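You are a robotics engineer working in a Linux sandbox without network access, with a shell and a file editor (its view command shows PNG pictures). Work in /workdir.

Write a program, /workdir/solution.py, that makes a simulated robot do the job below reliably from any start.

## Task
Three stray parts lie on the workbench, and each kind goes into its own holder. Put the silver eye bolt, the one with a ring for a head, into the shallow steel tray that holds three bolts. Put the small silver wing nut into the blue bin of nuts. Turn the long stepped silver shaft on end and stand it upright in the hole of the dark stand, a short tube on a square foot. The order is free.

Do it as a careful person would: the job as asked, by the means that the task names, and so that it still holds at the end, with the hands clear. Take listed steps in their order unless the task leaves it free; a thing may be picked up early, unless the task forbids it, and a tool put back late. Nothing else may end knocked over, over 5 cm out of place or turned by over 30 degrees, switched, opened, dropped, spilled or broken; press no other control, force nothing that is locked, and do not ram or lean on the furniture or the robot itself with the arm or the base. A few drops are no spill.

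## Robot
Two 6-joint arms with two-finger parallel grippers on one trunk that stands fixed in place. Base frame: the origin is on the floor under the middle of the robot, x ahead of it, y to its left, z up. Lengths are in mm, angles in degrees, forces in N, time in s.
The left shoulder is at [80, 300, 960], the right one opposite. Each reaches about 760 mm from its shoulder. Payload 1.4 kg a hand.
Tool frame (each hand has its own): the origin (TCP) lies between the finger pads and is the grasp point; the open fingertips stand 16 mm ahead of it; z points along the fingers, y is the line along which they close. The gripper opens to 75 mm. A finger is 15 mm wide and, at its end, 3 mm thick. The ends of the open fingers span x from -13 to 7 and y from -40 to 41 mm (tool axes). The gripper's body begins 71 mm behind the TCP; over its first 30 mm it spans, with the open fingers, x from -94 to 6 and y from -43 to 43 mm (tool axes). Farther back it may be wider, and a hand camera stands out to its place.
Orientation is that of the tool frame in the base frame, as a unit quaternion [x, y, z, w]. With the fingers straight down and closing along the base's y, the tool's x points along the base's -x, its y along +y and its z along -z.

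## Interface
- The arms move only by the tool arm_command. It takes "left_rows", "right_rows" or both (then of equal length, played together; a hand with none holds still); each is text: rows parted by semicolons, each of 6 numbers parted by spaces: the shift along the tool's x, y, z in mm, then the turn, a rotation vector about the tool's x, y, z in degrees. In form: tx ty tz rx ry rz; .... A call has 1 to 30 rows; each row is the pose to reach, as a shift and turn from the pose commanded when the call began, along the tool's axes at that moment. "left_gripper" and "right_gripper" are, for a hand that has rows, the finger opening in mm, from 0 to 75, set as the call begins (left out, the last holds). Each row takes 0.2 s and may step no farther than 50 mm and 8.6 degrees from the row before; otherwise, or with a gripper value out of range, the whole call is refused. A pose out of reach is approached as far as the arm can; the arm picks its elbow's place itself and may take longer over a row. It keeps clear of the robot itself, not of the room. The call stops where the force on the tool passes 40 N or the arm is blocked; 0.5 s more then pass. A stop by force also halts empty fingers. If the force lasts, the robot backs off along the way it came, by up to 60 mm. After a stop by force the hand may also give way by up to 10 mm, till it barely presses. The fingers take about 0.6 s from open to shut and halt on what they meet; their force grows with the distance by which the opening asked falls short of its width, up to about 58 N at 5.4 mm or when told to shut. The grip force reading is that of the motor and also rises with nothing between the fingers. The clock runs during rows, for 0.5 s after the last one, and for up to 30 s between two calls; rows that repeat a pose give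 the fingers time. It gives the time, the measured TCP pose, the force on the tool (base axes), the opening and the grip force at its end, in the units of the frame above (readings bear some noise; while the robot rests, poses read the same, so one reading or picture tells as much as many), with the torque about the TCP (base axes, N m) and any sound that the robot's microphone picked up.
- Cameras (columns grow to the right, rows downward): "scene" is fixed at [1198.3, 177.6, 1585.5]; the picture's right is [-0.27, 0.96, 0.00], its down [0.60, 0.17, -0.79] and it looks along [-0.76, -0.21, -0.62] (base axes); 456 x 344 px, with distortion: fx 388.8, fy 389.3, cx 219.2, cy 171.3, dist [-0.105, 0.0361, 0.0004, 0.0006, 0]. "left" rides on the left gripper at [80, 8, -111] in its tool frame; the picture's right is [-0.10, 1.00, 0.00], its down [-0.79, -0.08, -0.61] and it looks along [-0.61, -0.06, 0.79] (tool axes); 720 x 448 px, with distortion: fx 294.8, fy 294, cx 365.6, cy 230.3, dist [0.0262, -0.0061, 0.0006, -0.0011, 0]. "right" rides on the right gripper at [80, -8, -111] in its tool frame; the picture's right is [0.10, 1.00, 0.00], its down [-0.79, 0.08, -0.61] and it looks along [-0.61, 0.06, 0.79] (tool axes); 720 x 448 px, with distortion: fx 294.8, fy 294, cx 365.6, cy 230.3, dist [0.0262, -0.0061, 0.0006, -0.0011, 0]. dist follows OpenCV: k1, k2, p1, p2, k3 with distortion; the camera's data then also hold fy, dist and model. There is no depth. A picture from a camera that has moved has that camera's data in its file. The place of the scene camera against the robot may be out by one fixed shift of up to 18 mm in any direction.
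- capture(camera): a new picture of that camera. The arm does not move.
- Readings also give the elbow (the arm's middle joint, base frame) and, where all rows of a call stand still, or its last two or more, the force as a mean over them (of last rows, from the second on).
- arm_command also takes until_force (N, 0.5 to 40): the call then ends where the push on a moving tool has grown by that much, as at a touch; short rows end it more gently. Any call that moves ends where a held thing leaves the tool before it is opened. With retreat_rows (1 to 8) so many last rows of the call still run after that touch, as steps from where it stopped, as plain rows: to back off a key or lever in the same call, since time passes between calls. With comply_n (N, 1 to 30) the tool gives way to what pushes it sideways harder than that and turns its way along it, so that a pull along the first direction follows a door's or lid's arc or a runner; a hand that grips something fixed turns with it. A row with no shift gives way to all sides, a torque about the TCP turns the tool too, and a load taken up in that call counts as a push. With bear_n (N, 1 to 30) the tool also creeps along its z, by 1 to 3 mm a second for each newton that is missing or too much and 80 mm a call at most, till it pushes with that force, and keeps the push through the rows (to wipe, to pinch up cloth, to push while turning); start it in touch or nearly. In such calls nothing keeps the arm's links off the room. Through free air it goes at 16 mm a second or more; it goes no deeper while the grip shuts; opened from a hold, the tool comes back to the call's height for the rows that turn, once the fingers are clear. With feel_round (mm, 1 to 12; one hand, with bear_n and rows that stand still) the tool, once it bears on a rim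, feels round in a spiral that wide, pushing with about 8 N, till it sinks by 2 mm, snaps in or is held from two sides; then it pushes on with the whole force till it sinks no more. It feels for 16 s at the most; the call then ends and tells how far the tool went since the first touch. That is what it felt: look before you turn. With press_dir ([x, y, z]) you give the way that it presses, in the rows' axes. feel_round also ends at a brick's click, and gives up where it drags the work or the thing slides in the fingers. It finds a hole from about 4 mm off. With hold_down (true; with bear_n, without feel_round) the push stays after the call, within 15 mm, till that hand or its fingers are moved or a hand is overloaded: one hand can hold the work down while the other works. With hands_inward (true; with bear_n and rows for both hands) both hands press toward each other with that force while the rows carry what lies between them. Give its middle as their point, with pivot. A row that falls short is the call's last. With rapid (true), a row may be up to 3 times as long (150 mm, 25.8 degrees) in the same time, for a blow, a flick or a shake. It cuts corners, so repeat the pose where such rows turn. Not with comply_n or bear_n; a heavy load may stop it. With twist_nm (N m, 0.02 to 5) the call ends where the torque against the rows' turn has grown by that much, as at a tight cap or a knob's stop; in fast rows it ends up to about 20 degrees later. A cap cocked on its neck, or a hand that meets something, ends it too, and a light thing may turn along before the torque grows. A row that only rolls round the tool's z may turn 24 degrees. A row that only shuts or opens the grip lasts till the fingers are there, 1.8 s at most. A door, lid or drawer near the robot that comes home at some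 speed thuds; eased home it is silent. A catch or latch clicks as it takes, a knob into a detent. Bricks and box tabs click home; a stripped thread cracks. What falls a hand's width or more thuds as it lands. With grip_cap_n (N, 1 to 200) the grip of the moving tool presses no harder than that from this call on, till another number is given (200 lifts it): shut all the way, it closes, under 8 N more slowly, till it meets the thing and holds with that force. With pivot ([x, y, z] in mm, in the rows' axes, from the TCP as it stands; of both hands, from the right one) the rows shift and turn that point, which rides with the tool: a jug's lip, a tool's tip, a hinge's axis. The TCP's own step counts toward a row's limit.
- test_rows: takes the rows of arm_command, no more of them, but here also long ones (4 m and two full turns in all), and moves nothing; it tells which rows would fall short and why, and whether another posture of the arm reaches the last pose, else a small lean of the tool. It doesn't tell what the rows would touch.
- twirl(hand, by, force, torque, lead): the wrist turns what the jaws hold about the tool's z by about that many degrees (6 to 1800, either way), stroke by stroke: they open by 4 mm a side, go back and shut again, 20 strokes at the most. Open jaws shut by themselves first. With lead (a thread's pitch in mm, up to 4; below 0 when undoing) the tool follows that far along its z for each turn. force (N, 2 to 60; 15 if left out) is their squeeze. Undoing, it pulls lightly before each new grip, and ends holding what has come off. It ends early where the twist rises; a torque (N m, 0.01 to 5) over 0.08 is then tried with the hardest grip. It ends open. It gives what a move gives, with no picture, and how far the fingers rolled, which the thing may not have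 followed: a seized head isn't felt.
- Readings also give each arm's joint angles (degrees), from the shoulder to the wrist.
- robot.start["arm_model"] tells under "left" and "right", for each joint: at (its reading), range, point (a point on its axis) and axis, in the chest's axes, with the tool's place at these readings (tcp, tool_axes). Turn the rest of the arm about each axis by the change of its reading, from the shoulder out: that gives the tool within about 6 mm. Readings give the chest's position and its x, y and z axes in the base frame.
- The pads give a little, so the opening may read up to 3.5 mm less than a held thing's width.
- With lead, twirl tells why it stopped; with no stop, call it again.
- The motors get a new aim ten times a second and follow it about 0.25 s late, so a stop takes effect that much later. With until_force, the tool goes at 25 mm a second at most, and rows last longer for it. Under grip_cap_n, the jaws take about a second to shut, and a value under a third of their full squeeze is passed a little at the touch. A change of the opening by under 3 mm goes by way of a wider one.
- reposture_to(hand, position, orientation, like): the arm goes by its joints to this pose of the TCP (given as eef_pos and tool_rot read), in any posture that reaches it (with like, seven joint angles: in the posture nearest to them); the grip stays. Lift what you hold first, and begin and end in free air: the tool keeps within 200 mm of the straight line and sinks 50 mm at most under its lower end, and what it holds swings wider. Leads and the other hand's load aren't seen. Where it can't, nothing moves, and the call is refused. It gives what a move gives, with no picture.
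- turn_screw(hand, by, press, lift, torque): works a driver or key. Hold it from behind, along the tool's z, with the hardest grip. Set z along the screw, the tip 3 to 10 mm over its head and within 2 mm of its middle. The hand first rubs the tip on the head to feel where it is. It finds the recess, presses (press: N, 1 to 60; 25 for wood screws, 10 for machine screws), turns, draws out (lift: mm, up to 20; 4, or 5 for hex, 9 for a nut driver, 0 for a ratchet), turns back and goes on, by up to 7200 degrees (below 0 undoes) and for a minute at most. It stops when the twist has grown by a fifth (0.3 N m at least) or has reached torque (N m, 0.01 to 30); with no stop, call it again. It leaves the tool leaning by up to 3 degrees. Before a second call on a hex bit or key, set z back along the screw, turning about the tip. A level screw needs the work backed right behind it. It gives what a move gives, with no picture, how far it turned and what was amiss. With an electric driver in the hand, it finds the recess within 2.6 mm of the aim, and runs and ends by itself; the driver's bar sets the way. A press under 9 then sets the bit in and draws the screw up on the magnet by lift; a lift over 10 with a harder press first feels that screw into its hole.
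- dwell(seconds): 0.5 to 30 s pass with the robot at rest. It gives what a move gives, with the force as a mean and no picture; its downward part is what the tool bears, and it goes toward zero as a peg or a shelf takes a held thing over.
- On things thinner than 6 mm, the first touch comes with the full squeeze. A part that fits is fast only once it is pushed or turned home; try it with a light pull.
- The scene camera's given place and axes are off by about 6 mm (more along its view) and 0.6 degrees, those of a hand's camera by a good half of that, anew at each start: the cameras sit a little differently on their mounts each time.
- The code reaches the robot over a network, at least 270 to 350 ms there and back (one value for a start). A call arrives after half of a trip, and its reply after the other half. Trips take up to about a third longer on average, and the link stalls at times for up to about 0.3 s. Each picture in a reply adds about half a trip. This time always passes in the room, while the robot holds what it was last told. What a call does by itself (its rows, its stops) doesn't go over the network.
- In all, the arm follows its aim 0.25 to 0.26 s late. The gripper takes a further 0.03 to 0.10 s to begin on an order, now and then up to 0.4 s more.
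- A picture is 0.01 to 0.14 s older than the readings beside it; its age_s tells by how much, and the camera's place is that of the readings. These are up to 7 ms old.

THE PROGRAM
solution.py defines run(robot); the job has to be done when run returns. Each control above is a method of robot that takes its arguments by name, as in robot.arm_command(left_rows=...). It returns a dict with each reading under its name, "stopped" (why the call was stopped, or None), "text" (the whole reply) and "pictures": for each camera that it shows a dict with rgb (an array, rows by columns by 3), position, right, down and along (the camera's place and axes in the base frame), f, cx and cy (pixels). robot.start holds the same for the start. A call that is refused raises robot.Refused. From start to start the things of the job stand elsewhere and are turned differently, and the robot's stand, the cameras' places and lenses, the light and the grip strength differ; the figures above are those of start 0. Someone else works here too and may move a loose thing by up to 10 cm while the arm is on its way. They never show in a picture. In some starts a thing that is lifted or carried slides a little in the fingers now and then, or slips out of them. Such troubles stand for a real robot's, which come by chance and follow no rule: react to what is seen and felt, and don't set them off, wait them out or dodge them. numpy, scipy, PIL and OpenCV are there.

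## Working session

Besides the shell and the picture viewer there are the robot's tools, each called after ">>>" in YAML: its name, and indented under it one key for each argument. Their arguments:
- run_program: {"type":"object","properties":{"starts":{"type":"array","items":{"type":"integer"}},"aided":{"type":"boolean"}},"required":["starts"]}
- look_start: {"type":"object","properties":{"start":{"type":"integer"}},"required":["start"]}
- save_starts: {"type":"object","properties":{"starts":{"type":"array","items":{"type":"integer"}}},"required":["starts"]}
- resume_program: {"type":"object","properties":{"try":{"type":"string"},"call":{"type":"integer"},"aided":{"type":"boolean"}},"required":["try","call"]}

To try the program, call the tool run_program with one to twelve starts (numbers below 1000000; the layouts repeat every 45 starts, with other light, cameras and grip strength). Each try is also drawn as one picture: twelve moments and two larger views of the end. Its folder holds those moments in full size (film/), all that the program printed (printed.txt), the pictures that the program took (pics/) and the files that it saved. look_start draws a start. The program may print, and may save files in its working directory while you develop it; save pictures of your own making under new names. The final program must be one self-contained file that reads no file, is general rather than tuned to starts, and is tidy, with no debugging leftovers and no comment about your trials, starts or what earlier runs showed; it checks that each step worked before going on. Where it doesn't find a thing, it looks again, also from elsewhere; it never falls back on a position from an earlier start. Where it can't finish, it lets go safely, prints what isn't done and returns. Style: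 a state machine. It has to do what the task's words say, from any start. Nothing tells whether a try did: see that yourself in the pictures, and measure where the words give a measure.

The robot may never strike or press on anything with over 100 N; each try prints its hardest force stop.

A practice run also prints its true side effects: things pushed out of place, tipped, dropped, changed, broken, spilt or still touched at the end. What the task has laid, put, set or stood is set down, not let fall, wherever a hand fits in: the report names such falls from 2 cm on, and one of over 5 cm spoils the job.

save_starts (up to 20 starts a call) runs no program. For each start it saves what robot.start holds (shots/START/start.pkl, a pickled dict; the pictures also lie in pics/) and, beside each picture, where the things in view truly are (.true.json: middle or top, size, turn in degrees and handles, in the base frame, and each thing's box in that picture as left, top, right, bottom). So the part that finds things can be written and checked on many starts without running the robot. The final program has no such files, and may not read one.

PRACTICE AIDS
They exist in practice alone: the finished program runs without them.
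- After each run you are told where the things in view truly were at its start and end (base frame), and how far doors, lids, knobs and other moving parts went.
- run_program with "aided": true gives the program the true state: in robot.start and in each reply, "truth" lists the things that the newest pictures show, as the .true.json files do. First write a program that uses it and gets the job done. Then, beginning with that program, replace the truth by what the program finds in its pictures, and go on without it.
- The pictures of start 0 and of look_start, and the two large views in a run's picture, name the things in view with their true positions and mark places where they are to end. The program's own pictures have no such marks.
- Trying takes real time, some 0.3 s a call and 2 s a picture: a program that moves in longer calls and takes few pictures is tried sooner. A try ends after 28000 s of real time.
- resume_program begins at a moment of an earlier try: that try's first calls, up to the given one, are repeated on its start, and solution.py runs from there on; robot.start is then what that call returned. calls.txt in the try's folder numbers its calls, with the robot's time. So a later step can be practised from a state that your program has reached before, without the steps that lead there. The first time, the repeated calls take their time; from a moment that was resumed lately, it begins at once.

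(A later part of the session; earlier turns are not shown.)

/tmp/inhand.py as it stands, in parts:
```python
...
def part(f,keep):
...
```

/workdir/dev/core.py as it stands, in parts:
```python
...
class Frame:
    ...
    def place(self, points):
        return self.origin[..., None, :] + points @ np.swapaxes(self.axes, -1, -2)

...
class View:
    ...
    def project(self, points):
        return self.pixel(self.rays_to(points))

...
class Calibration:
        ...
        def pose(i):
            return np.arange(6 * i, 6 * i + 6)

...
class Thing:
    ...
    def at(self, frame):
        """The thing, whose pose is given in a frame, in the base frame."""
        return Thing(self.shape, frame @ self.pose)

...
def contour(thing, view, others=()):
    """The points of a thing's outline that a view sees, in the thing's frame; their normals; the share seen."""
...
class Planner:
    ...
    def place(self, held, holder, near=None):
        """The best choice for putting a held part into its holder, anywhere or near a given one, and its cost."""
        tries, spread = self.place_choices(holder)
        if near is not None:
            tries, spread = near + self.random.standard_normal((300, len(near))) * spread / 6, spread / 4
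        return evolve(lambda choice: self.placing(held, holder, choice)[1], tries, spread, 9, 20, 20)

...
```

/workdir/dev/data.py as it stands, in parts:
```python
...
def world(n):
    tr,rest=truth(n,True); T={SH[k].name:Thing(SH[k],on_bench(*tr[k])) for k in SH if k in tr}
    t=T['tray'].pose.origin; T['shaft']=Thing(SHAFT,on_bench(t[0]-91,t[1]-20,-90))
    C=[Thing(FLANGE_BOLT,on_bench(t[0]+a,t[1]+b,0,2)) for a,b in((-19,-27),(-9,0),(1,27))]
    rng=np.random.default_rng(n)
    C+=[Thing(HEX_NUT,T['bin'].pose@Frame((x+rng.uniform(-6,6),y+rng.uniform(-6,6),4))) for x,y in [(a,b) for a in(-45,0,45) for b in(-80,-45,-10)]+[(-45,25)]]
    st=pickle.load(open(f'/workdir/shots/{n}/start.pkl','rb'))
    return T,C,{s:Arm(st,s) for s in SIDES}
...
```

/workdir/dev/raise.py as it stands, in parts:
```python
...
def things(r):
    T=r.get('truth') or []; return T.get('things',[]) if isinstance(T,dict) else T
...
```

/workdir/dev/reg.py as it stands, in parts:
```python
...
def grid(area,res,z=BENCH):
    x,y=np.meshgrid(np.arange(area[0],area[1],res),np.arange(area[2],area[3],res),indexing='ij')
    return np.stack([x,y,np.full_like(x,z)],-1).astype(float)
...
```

View /tmp/m.png

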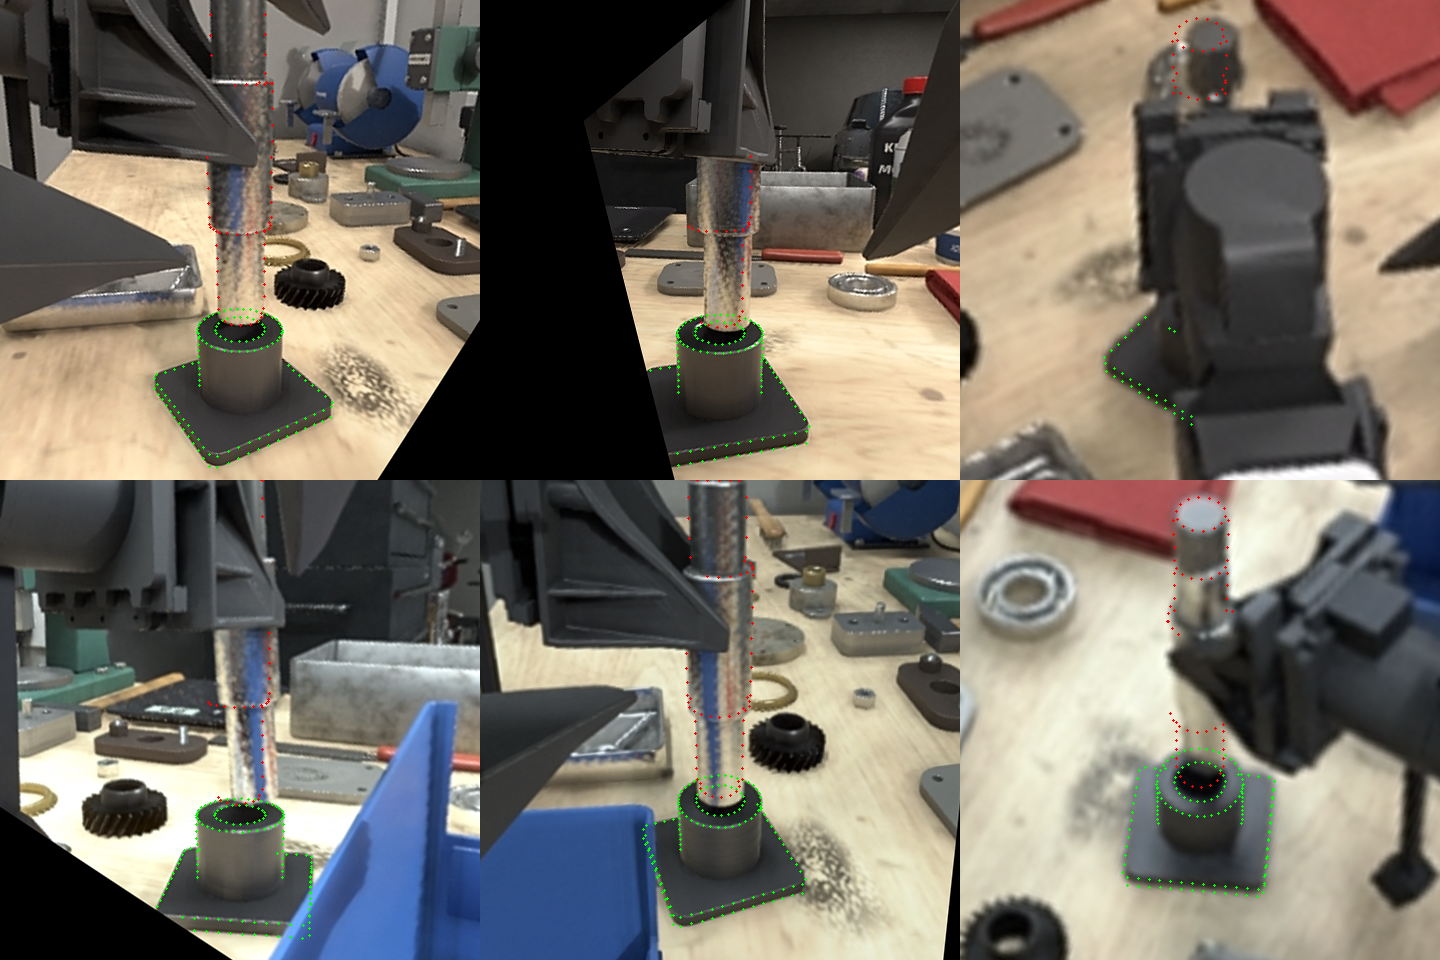

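```bash
cd /workdir; sed -n 8,21p src/20_arm.py; sed -n '/def balls(self, tool/,$p' src/20_arm.py; dev/py - <<'E'
from inhand import *
ims=[]
for a,k in (('034_start105@156',-2),('034_start88@377',-3)):
    run,n=a.split('@'); j=part(f'/workdir/runs/{run}/ck/{n}_insert.pkl',3)
    st=j.world.things['stand']; sh_=j.hand.held.at(j.hand.tool); v=j.world.views[k]
    im=v.rgb[...,::-1].copy(); im[v.depth<255,2]=im[v.depth<255,2]//2+100
    for p in v.project(sh_.pose.place(contour(sh_,v)[0])): cv2.circle(im,(int(p[0]),int(p[1])),1,(0,255,0),-1)
    ims.append(im)
grid(ims,2)
E
```

```text
def hand_balls():
    """The hand as balls in the tool's frame: x, y, z, radius, and the share of the opening in y."""
    balls = []
    for depth in FINGER_DEPTHS:
        radius = 1.5 + depth / 8
        back = np.interp(depth, (0, 66, 76), (-8, -62, -94)) + radius
        for x in np.linspace(5.5 - radius, back, 2 + int((-radius - back) / max(9, 2 * radius))):
            balls += [(x, side * radius, 16 - depth, radius, side / 2) for side in (1, -1)]
    balls += [(1, side * (depth / 4 - 2), 16 - depth, 5, side / 2) for depth in range(36, 77, 8) for side in (1, -1)]
    balls += [(x, y, -86, 16, 0) for x in (-83, -57, -31, -5) for y in (-31, 0, 31)]
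    balls += [(-44, 0, z, 31, 0) for z in (-118, -145, -175)]
    balls += [(x, 0, -121, 7, 0) for x in range(0, 75, 12)]
    return np.array(balls)

    def balls(self, tool, opening, held=None):
        """The hand, its camera, the arm and what it holds at these true poses, as middles and radii of balls."""
        joints, axes = self.chain(self.joints(tool))
        hand = self.HAND[:, :3] + np.outer(self.HAND[:, 4], (0, opening, 0))
        camera = self.camera.origin + (7, 0, -9)
        motors = Frame(joints[..., 2, :], axes).place(np.array([(-68.0, 0, -4), (-45, 0, -50), (0, 0, -74)]))
        share = np.linspace(0, 1, 7)[:, None]
        shoulder = np.broadcast_to(self.base, joints[..., :1, :].shape)
        links = [joints[..., :1, :] * (1 - share) + end * share for end in (joints[..., 1:2, :], shoulder)]
        load, load_radii = (np.zeros((0, 3)), []) if held is None else held.balls
        middles = np.concatenate([tool.place(np.vstack([hand, camera, load])), motors, *links], -2)
        return middles, np.r_[self.HAND[:, 3], 17, load_radii, 38, 30, 40, np.full(14, 38)]
```

View /tmp/m.png

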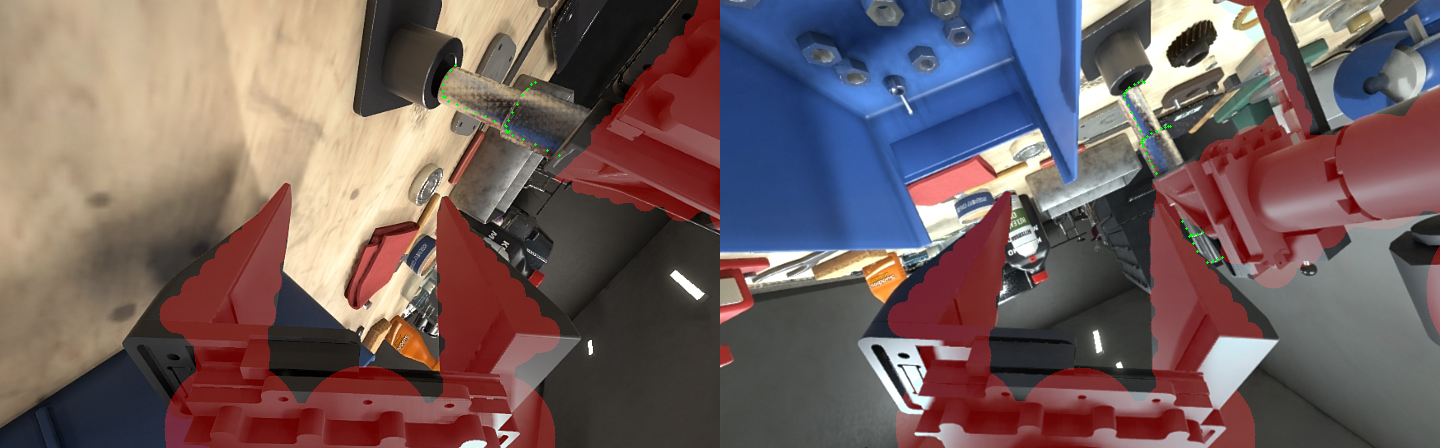

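```bash
cd /workdir; sed -n 1,102p src/25_shapes.py
```

```text
# ---------------------------------------------------------------- shapes

def block(low, high):
    """A box between two corners, as a solid: its frame, half sizes and corner radius."""
    return Frame(np.add(low, high) / 2), np.subtract(high, low) / 2, 0.0


def drum(start, end, radius):
    """A cylinder whose axis lies in the plane y = 0, as a solid."""
    along = np.subtract(end, start)
    frame = Frame(np.add(start, end) / 2, turn(1, np.degrees(np.arctan2(along[0], along[2]))))
    return frame, np.array([radius, radius, length(along) / 2]), radius


def wire(corners, radius=0.0, step=6.0):
    """Outline points along a line through the corners: place, direction and radius of each."""
    corners = np.asarray(corners, float)
    run = np.r_[0, np.cumsum(length(np.diff(corners, axis=0)))]
    stops = np.linspace(0, run[-1], max(2, round(run[-1] / step)) + 1)
    points = np.stack([np.interp(stops, run, column) for column in corners.T], -1)
    along = np.diff(points, axis=0)
    rows = np.c_[points[:-1] + along / 2, along / length(along)[:, None], np.full(len(along), radius)]
    return np.vstack([rows, rows * (1, 1, 1, -1, -1, -1, 1)]) if radius else rows


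def oval(middle, first, second):
    angle = np.linspace(0, 2 * np.pi, 49)[:, None]
    return middle + np.cos(angle) * first + np.sin(angle) * second


def level_ring(x, z, radius):
    return oval((x, 0, z), (radius, 0, 0), (0, radius, 0))


def rectangle(x, y, z):
    return [(x, y, z), (-x, y, z), (-x, -y, z), (x, -y, z), (x, y, z)]


def open_box(x, y, height, wall, front):
    return [block((-x, -y, 0), (x, y, wall)), block((-x, -y, 0), (x, wall - y, front)),
            block((-x, y - wall, 0), (x, y, height)), block((-x, -y, 0), (wall - x, y, height)),
            block((x - wall, -y, 0), (x, y, height))]


@dataclass(eq=False)
class Shape:
    """A thing in its own frame, whose origin lies on the bench when the thing rests there.

    Each of the levels pairs a height above the bench with the cross-section that shows there.
    A fit is judged by so many witnesses, the views that it matches best.
    """
    name: str
    solids: list
    outline: np.ndarray
    colour: str
    period: int
    levels: tuple
    centre: tuple = (0, 0, 0)
    weight: float = 0.0
    least_match: float = 0.2
    witnesses: int = 2

    @cached_property
    def reach(self):
        return length(self.outline[:, :3]).max() + self.outline[:, 6].max()

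    @property
    def floor(self):
        """Half length, half width and height of a box's floor."""
        return self.solids[0][1] * (1, 1, 2)

    @cached_property
    def balls(self):
        rows = np.unique(self.outline[:, [0, 1, 2, 6]], axis=0)
        return rows[np.linspace(0, len(rows) - 1, min(len(rows), 36)).astype(int)]

    def distance(self, points):
        """Signed distance of points, given in the shape's frame, from its solids."""
        nearest = np.inf
        for frame, half, radius in self.solids:
            beyond = abs((points - frame.origin) @ frame.axes) - half
            a, b, c = beyond[..., 0] + radius, beyond[..., 1] + radius, beyond[..., 2]
            flat = np.hypot(np.maximum(a, 0), np.maximum(b, 0)) + np.minimum(np.maximum(a, b), 0) - radius
            gap = np.hypot(np.maximum(flat, 0), np.maximum(c, 0)) + np.minimum(np.maximum(flat, c), 0)
            nearest = np.minimum(nearest, gap)
        return nearest

    def hides(self, points, eye):
        """Whether the solids stand between each point and the eye, all in the shape's frame."""
        hidden = np.zeros(points.shape[:-1], bool)
        for frame, half, radius in self.solids:
            inner = half - np.minimum(half / 2, 1) - (0.2 * radius, 0.2 * radius, 0)
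            start, ray = (points - frame.origin) @ frame.axes, (eye - points) @ frame.axes + 1e-9
            enter, leave = (-np.sign(ray) * inner - start) / ray, (np.sign(ray) * inner - start) / ray
            hidden |= np.maximum(enter.max(-1), 0) < np.minimum(leave.min(-1), 1)
        return hidden

    def toppled(self, frame):
        """The same thing at rest in another way."""
        outline = np.c_[frame.place(self.outline[:, :3]), self.outline[:, 3:6] @ frame.axes.T, self.outline[:, 6]]
        solids = [(frame @ own, half, radius) for own, half, radius in self.solids]
        return Shape(self.name, solids, outline, self.colour, 360, self.levels, frame.place(np.array([self.centre]))[0])
```

```bash
cd /workdir && cp -r src dev/src_034 2>/dev/null; ls; wc -l src/*; cat src/25_shapes.py
```

```text
build.py
dev
pics
runs
shots
solution.py
src
start0
view1.py
view2.py
    21 src/00_head.py
    88 src/10_geometry.py
   166 src/20_arm.py
   155 src/25_shapes.py
   251 src/30_views.py
   298 src/40_things.py
   394 src/50_plan.py
   154 src/60_motion.py
   115 src/65_world.py
   634 src/70_job.py
  2276 total
# ---------------------------------------------------------------- shapes

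def block(low, high):
    """A box between two corners, as a solid: its frame, half sizes and corner radius."""
    return Frame(np.add(low, high) / 2), np.subtract(high, low) / 2, 0.0


def drum(start, end, radius):
    """A cylinder whose axis lies in the plane y = 0, as a solid."""
    along = np.subtract(end, start)
    frame = Frame(np.add(start, end) / 2, turn(1, np.degrees(np.arctan2(along[0], along[2]))))
    return frame, np.array([radius, radius, length(along) / 2]), radius


def wire(corners, radius=0.0, step=6.0):
    """Outline points along a line through the corners: place, direction and radius of each."""
    corners = np.asarray(corners, float)
    run = np.r_[0, np.cumsum(length(np.diff(corners, axis=0)))]
    stops = np.linspace(0, run[-1], max(2, round(run[-1] / step)) + 1)
    points = np.stack([np.interp(stops, run, column) for column in corners.T], -1)
    along = np.diff(points, axis=0)
    rows = np.c_[points[:-1] + along / 2, along / length(along)[:, None], np.full(len(along), radius)]
    return np.vstack([rows, rows * (1, 1, 1, -1, -1, -1, 1)]) if radius else rows


def oval(middle, first, second):
    angle = np.linspace(0, 2 * np.pi, 49)[:, None]
    return middle + np.cos(angle) * first + np.sin(angle) * second


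def level_ring(x, z, radius):
    return oval((x, 0, z), (radius, 0, 0), (0, radius, 0))


def rectangle(x, y, z):
    return [(x, y, z), (-x, y, z), (-x, -y, z), (x, -y, z), (x, y, z)]


def open_box(x, y, height, wall, front):
    return [block((-x, -y, 0), (x, y, wall)), block((-x, -y, 0), (x, wall - y, front)),
            block((-x, y - wall, 0), (x, y, height)), block((-x, -y, 0), (wall - x, y, height)),
            block((x - wall, -y, 0), (x, y, height))]


@dataclass(eq=False)
class Shape:
    """A thing in its own frame, whose origin lies on the bench when the thing rests there.

    Each of the levels pairs a height above the bench with the cross-section that shows there.
    A fit is judged by so many witnesses, the views that it matches best.
    """
    name: str
    solids: list
    outline: np.ndarray
    colour: str
    period: int
    levels: tuple
    centre: tuple = (0, 0, 0)
    weight: float = 0.0
    least_match: float = 0.2
    witnesses: int = 2

    @cached_property
    def reach(self):
        return length(self.outline[:, :3]).max() + self.outline[:, 6].max()

    @property
    def floor(self):
        """Half length, half width and height of a box's floor."""
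        return self.solids[0][1] * (1, 1, 2)

    @cached_property
    def balls(self):
        rows = np.unique(self.outline[:, [0, 1, 2, 6]], axis=0)
        return rows[np.linspace(0, len(rows) - 1, min(len(rows), 36)).astype(int)]

    def distance(self, points):
        """Signed distance of points, given in the shape's frame, from its solids."""
        nearest = np.inf
        for frame, half, radius in self.solids:
            beyond = abs((points - frame.origin) @ frame.axes) - half
            a, b, c = beyond[..., 0] + radius, beyond[..., 1] + radius, beyond[..., 2]
            flat = np.hypot(np.maximum(a, 0), np.maximum(b, 0)) + np.minimum(np.maximum(a, b), 0) - radius
            gap = np.hypot(np.maximum(flat, 0), np.maximum(c, 0)) + np.minimum(np.maximum(flat, c), 0)
            nearest = np.minimum(nearest, gap)
        return nearest

    def hides(self, points, eye):
        """Whether the solids stand between each point and the eye, all in the shape's frame."""
        hidden = np.zeros(points.shape[:-1], bool)
        for frame, half, radius in self.solids:
            inner = half - np.minimum(half / 2, 1) - (0.2 * radius, 0.2 * radius, 0)
            start, ray = (points - frame.origin) @ frame.axes, (eye - points) @ frame.axes + 1e-9
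            enter, leave = (-np.sign(ray) * inner - start) / ray, (np.sign(ray) * inner - start) / ray
            hidden |= np.maximum(enter.max(-1), 0) < np.minimum(leave.min(-1), 1)
        return hidden

    def toppled(self, frame):
        """The same thing at rest in another way."""
        outline = np.c_[frame.place(self.outline[:, :3]), self.outline[:, 3:6] @ frame.axes.T, self.outline[:, 6]]
        solids = [(frame @ own, half, radius) for own, half, radius in self.solids]
        return Shape(self.name, solids, outline, self.colour, 360, self.levels, frame.place(np.array([self.centre]))[0])


SHAFT_STEPS = ((95, 42.5, 12.5), (42.5, -27, 16), (-27, -95, 12.5))
SHAFT = Shape(
    "shaft", [drum((a, 0, 16), (b, 0, 16), r) for a, b, r in SHAFT_STEPS],
    np.vstack([wire([(a, 0, 16), (b, 0, 16)], r, 8) for a, b, r in SHAFT_STEPS]
              + [wire(oval((x, 0, 16), (0, r, 0), (0, 0, r)), step=5)
                 for x, r in ((95, 11.5), (42.5, 16), (-27, 16), (-65, 12.5), (-95, 11.5))]),
    "steel", 360, ((16, 16),), (2.6, 0, 16), 8.7, 0.18)
SHAFT_FOOT = Frame((95, 0, 16))
BOLT = Shape(
    "eye bolt", [drum((-26.3, 0, 0), (-26.3, 0, 8), 16.2), drum((-12, 0, 4), (42.5, 0, 4), 4)],
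    np.vstack([wire(level_ring(-26.3, 4, 12.6), 3.7, 4), wire([(-9, 0, 4), (42.5, 0, 4)], 4.1, 4),
               wire(oval((42.5, 0, 4), (0, 3.5, 0), (0, 0, 3.5)), step=2)]),
    "steel", 360, ((4, 4),), (-7.5, 0, 4), least_match=0.26)
NUT = Shape(
    "wing nut", [drum((0, 0, 0), (0, 0, 10), 6.5)] + [drum((5 * s, 0, 6), (17.5 * s, 0, 18), 2.5) for s in (1, -1)],
    np.vstack([wire([(0, 0, 1), (0, 0, 8)], 7, 2)]
              + [wire(level_ring(0, z, r), step=2) for z, r in ((0, 6.7), (9.2, 3.8))]
              + [wire(oval((12 * s, 0, 12), (5.5 * s, 0, 5.5), (-3 * s, 0, 3.1))[np.r_[32:49, :17]], step=2)
                 for s in (1, -1)]),
    "steel", 180, ((5, 5),), (0, 0, 7))
TOPPLED_NUT = NUT.toppled(Frame((0, 7, 7), turn(0, 110)))
LEANING_NUT = NUT.toppled(Frame((-5.4, 0, 5.5), turn(1, 50)))
TRAY = Shape(
    "tray", open_box(75, 50, 28, 2, 28),
    np.vstack([wire(rectangle(73, 49, 28), step=8), wire(rectangle(70, 47, 2), step=8)]),
    "steel", 180, ((28, 1),))
BIN = Shape(
    "bin", open_box(74, 116, 125, 4, 68),
    np.vstack([wire([(71, 115, 0), (-71, 115, 0), (-71, -113, 0), (71, -113, 0), (71, 115, 0)], step=14),
               wire([(-73, -115, 68), (73, -115, 68)], step=8),
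               wire([(-71, -113, 0), (-73, -113, 125), (-73, 116, 125),
                     (73, 116, 125), (73, -113, 125), (71, -113, 0)], step=10)]
              + [wire([(71 * s, 115, 0), (73 * s, 116, 125)], step=10) for s in (1, -1)]),
    "blue", 360, ((2, 2),), least_match=0.15, witnesses=9)
STAND = Shape(
    "stand", [block((-40, -40, 0), (40, 40, 8)), drum((0, 0, 0), (0, 0, 48), 24)],
    np.vstack([wire(rectangle(39, 39, z)) for z in (0, 7)] + [wire([(0, 0, 8), (0, 0, 47.5)], 23.5, 4)]
              + [wire(level_ring(0, 47.5, r), step=4) for r in (23.5, 13.8)]),
    "dark", 90, ((4, 4), (40, 40)))
FLANGE_BOLT = Shape(
    "bolt", [drum((-19.5, 0, 10), (-13, 0, 9), 9.5), drum((-13, 0, 9), (20, 0, 5), 5)],
    np.vstack([wire([(-19.5, 0, 10), (-13, 0, 9)], 8.7, 2), wire([(-11, 0, 9), (20, 0, 5)], 4.7, 6),
               wire([(-4, 0, 11.5), (20, 0, 8.5)], step=3)]
              + [wire(oval((x, 0, z), (0, r, 0), (r / 7, 0, r)), step=3)
                 for x, z, r in ((-19.5, 10, 8.5), (-13, 9, 8.7), (20, 5, 4.5))]),
    "steel", 360, ((7, 7),), (0, 0, 8), least_match=0.1)
HEX_NUT = Shape(
    "nut", [drum((0, 0, 0), (0, 0, 8), 9.5)],
    np.vstack([wire(level_ring(0, z, r), step=3) for z, r in ((0, 9), (8, 8.7), (8, 4.7))]),
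    "steel", 1, ((4, 4),), (0, 0, 4))
CONTENTS = {TRAY: (FLANGE_BOLT, 3), BIN: (HEX_NUT, 10)}
```

```bash
cd /workdir && cat src/30_views.py
```

```text
# ---------------------------------------------------------------- pictures and calibration

def camera_frame(picture):
    axes = np.array([picture["right"], picture["down"], picture["along"]]).T
    return Frame(picture["position"], spin(spin_of(axes)))


def bench_grid(area, step, height=0.0):
    x, y = np.meshgrid(np.arange(area[0], area[1], step), np.arange(area[2], area[3], step), indexing="ij")
    return np.stack([x, y, np.full(x.shape, BENCH + height)], -1).astype(np.float32)


def meet_bench(camera, rays):
    rays = rays @ np.swapaxes(camera.axes, -1, -2)
    origin = camera.origin[..., None, :]
    return origin + rays * (BENCH - origin[..., 2:]) / rays[..., 2:]


class View:
    """A picture, the pose of its camera, what in it the robot covers and what looks like the bench's wood."""

    def __init__(self, picture, camera, arm=None, q=None, robot_balls=()):
        self.camera, self.arm, self.q = camera, arm, q
        self.focal = np.array([picture["f"], picture["fy"]], np.float32)
        self.middle = np.array([picture["cx"], picture["cy"]], np.float32)
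        self.lens = [float(value) for value in picture["dist"]]
        self.rgb = np.asarray(picture["rgb"], np.uint8)
        self.size = np.array(self.rgb.shape[1::-1])
        self.tied = False
        self.depth = self.robot_depth(robot_balls)
        self.wood = self.find_wood()

    def pixel(self, rays):
        depth = np.maximum(rays[..., 2], 1e-3)
        x, y = rays[..., 0] / depth, rays[..., 1] / depth
        square = np.minimum(x * x + y * y, 3.0)
        k1, k2, p1, p2, k3 = self.lens
        gain = 1 + square * (k1 + square * (k2 + square * k3))
        bent = np.stack([x * gain + 2 * p1 * x * y + p2 * (square + 2 * x * x),
                         y * gain + p1 * (square + 2 * y * y) + 2 * p2 * x * y], -1)
        return np.clip(bent * self.focal + self.middle, -3000, 3000)

    def rays_to(self, points):
        return (points - self.camera.origin.astype(points.dtype)) @ self.camera.axes.astype(points.dtype)

    def project(self, points):
        return self.pixel(self.rays_to(points))

    def robot_depth(self, robot_balls):
        """How far the robot is at each pixel, in steps of 5 mm; 255 where it is not in the picture."""
        depth = np.full(self.rgb.shape[:2], 255, np.uint8)
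        balls = [(ray, radius) for middles, radii in robot_balls for ray, radius in zip(self.rays_to(middles), radii)]
        for ray, radius in sorted(balls, key=lambda ball: -ball[0][2]):
            if ray[2] > max(radius + 10, 0.5 * length(ray)):
                middle = tuple(int(value) for value in self.pixel(ray))
                cv2.circle(depth, middle, int(radius * self.focal[0] / ray[2]) + 2, min(int(ray[2] / 5), 254), -1)
        return cv2.morphologyEx(depth, cv2.MORPH_OPEN, np.ones((9, 9), np.uint8))

    def shows(self, points):
        """Whether points lie in the picture and not behind the robot."""
        rays = self.rays_to(points)
        pixels = self.pixel(rays).astype(int)
        inside = np.clip(pixels, 2, self.size - 3)
        depth = self.depth[inside[..., 1], inside[..., 0]]
        return (rays[..., 2] > 0) & (pixels == inside).all(-1) & ((depth == 255) | (rays[..., 2] / 5 < depth))

    def sample(self, image, points):
        """Values of an image at a two-dimensional array of points; zero outside the picture."""
        return cv2.remap(image, self.project(points).astype(np.float32), None, cv2.INTER_LINEAR)

    def find_wood(self):
        colour = np.log(blur(self.rgb.astype(np.float32), 1.0) + 8)
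        red, green, blue = cv2.split(colour)
        hue = np.dstack([red - green, green - blue, colour.mean(-1)])
        probe = self.sample(hue, bench_grid(AREA, 8)).reshape(-1, 3)
        probe = probe[(probe[:, 0] + probe[:, 1] > 0.12) & (probe[:, 0] < 0.35) & (probe[:, 2] > 4.5)]
        if len(probe) < 20:
            return np.zeros_like(self.depth)
        usual = np.median(probe, 0)
        warmth = hue[..., :2] @ usual[:2] / (usual[:2] @ usual[:2])
        tint = hue[..., :2] @ np.array([usual[1], -usual[0]]) / length(usual[:2])
        wood = (warmth > 0.5) & (warmth < 1.8) & (abs(tint) < 0.06) & (hue[..., 2] > usual[2] - 0.9)
        wood = cv2.morphologyEx(wood.astype(np.uint8), cv2.MORPH_CLOSE, np.ones((3, 3), np.uint8))
        wood = cv2.morphologyEx(wood, cv2.MORPH_OPEN, np.ones((7, 7), np.uint8))
        return cv2.erode(wood, np.ones((5, 5), np.uint8), borderValue=0)

    def grain(self, step, sigma):
        """The wood's grain as seen from straight above, and where it is seen."""
        points = bench_grid(AREA, step)
        *colours, wood = cv2.split(self.sample(np.dstack([self.rgb, self.wood]).astype(np.float32), points))
        grey = np.log(sum(colours) / 3 + 8)
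        steep = self.camera.origin[2] - BENCH > 0.25 * length(self.rays_to(points))
        seen = ((wood > 0.99) & steep).astype(np.float32)
        fine, coarse = (blur(grey * seen, s / step) / (blur(seen, s / step) + 1e-4) for s in (sigma, 4 * sigma))
        return np.tanh((fine - coarse) / 0.04) * seen, seen


def match_patches(first, second, step, half, reach):
    """Bench points of the first grain picture and where they show in the second."""
    (grain, seen), (other, other_seen) = first, second
    half, reach = int(half / step), int(reach / step)
    other = cv2.copyMakeBorder(other, reach, reach, reach, reach, cv2.BORDER_CONSTANT, value=0) + 1e-4
    box = (2 * half + 1, 2 * half + 1)
    usable = (cv2.blur(seen, box) > 0.65) & (cv2.blur(other_seen, box) > 0.4)
    places = [(i, j) for i in range(half, grain.shape[0] - half, int(18 / step))
              for j in range(half, grain.shape[1] - half, int(18 / step)) if usable[i, j]]
    found = []
    for i, j in places[::len(places) // 160 + 1]:
        window = other[i - half:i + half + 2 * reach + 1, j - half:j + half + 2 * reach + 1]
        score = cv2.matchTemplate(window, grain[i - half:i + half + 1, j - half:j + half + 1], cv2.TM_CCORR_NORMED)
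        u, v = np.unravel_index(score.argmax(), score.shape)
        if score[u, v] > 0.4 and 0 < u < 2 * reach and 0 < v < 2 * reach:
            du, dv = ((c - a) / (4 * b - 2 * a - 2 * c + 1e-9)
                      for a, b, c in (score[u - 1:u + 2, v], score[u, v - 1:v + 2]))
            found.append((i, j, i + u + du - reach, j + v + dv - reach))
    found = np.array(found, float).reshape(-1, 2, 2) * step + (AREA[0], AREA[2])
    return found[:, 0].copy(), found[:, 1].copy()


def tie(view, other, reach):
    """Rays of two views that meet the same bench points, or None if the grain does not match."""
    view = copy.copy(view)
    guess = view.camera
    for step, sigma, half, reach, tolerance in ((2, 2.0, 30, reach, 5.0), (1, 1.5, 20, 10, 2.0), (1, 1.2, 16, 4, 1.2)):
        here, there = match_patches(view.grain(step, sigma), other.grain(step, sigma), step, half, reach)
        if len(here) < 10:
            return None
        if step > 1:
            agree = cv2.estimateAffine2D(here, there, ransacReprojThreshold=tolerance)[1]
        else:
            agree = cv2.findHomography(here, there, cv2.RANSAC, tolerance)[1]
        if agree is None or agree.sum() < 10:
            return None
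        here, there = (np.c_[points, np.full(len(points), BENCH)][agree.ravel() > 0] for points in (here, there))
        rays = view.rays_to(here)

        def misfit(change):
            return np.r_[(meet_bench(guess.nudged(change), rays) - there).ravel() * 2 / tolerance,
                         change / (15, 15, 15, 5, 5, 5)]

        view.camera = guess.nudged(least_squares(misfit, np.zeros(6), loss="soft_l1", max_nfev=15).x)
    return (rays, other.rays_to(there)) if len(rays) >= 15 and agree.mean() > 0.5 else None


FINGERTIPS = np.array([[3.7, -39.6, 16.0], [3.7, 39.6, 16.0]])


def find_fingertips(views):
    """Pixels of the two open fingertips: the tops of what stays dark in all of a hand's pictures."""
    brightest = np.max([blur(view.rgb.max(-1).astype(np.float32), 0.6) for view in views], 0)
    expected = views[0].pixel(views[0].arm.camera.inverse().place(FINGERTIPS))
    tips = []
    for u, v in expected.astype(int):
        window = cv2.resize(brightest[v - 25:v + 45, u - 35:u + 35], None, fx=4, fy=4)
        dark = (window < 1.3 * np.percentile(window, 12) + 22).astype(np.uint8)
        labels = cv2.connectedComponents(cv2.morphologyEx(dark, cv2.MORPH_OPEN, np.ones((7, 7), np.uint8)))[1]
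        if not labels[-1].any():
            return None
        rows, columns = np.nonzero(labels == 1 + np.bincount(labels[-1])[1:].argmax())
        depth = (rows - rows.min()) / 4
        if not (20 < np.sum(depth < 6) / 16 < 55 and 170 < np.sum(depth < 20) / 16 < 330):
            return None
        tips.append(((columns[depth < 1.5].mean() - 1.5) / 4 + u - 35, (rows.min() - 1.5) / 4 + v - 25))
    across, down = np.diff(tips - expected, axis=0)[0]
    return np.array(tips) if abs(across) < 10 and abs(down) < 3.5 else None


class Calibration:
    """Adjusts all camera poses and the arms' errors together, so that the grain agrees."""

    def __init__(self, arms, scene):
        self.arms = list(arms)
        self.scene, self.scene_given = scene, scene.camera
        self.views = [scene]
        self.ties = []

    def add(self, view, fingers_open):
        """Ties a hand's picture to the scene camera's and to those that overlap it most."""
        seen = view.grain(4, 4)[1]
        earlier = sorted(self.views[1:], key=lambda other: -np.sum(seen * other.seen))
        view.seen, view.fingers_open = seen, fingers_open
        settled = sum(other.arm is view.arm for other in earlier) > 1
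        for other in earlier[:2] + ([] if settled else [self.scene]):
            rays = tie(view, other, 24 if settled else 70)
            if rays is not None:
                self.ties.append((len(self.views), self.views.index(other), *rays))
                view.tied = True
        if view.tied:
            self.views.append(view)
            own = [other for other in self.views if other.arm is view.arm and other.fingers_open]
            tips = find_fingertips(own) if own and fingers_open else None
            if tips is not None:
                view.arm.fingertips = tips
            self.adjust()

    def adjust(self):
        count = len(self.views)
        size = len(Arm.USUAL)
        for _ in range(4):
            normal = np.zeros((6 * count + 2 * size,) * 2)
            pull = np.zeros(len(normal))
            for misfit, index, robust in self.terms():
                now = misfit(np.zeros(len(index)))
                slope = np.array([misfit(step) - now for step in np.eye(len(index)) * 1e-3]) * 1e3
                weighted = slope / np.sqrt(1 + (now * robust) ** 2)
                normal[np.ix_(index, index)] += weighted @ slope.T
                pull[index] -= weighted @ now
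            change = np.linalg.solve(normal, pull)
            for view, step in zip(self.views, change[:6 * count].reshape(-1, 6)):
                view.camera = view.camera.nudged(step)
            for arm, step in zip(self.arms, change[6 * count:].reshape(2, -1)):
                arm.errors = arm.errors + step
            if abs(change).max() < 0.3:
                break

    def terms(self):
        """Each misfit as a function of a change, the change's place among all, and its robustness."""
        def pose(i):
            return np.arange(6 * i, 6 * i + 6)

        def errors(arm):
            return 6 * len(self.views) + len(Arm.USUAL) * self.arms.index(arm) + np.arange(len(Arm.USUAL))

        for i, j, rays, other_rays in self.ties:
            def grain(change):
                first, second = self.views[i].camera.nudged(change[:6]), self.views[j].camera.nudged(change[6:])
                here, there = meet_bench(first, rays), meet_bench(second, other_rays)
                far = np.hypot(length(here - first.origin), length(there - second.origin))
                return ((here - there)[:, :2] / (0.002 * far[:, None])).ravel()
            yield grain, np.r_[pose(i), pose(j)], 2.0

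        for i, view in enumerate(self.views[1:], 1):
            def carried(change):
                now = view.arm.errors + change[6:]
                camera = view.arm.true_tool(view.q, now) @ view.arm.seat(now)
                return camera.change_to(view.camera.nudged(change[:6])) / (0.9, 0.9, 0.7, 0.12, 0.12, 0.12)
            yield carried, np.r_[pose(i), errors(view.arm)], 0.5

        def fixed(change):
            return self.scene_given.change_to(self.scene.camera.nudged(change)) / (12, 12, 12, 0.6, 0.6, 0.6)
        yield fixed, pose(0), 0.0

        for arm in self.arms:
            def usual(change):
                misfit = (arm.errors + change - Arm.USUAL) / Arm.SPREAD
                if arm.fingertips is None:
                    return misfit
                view = next(view for view in self.views if view.arm is arm)
                tips = view.pixel(arm.seat(arm.errors + change).inverse().place(FINGERTIPS))
                return np.r_[misfit, (tips - arm.fingertips).ravel() / 0.6]
            yield usual, errors(arm), 0.0
```

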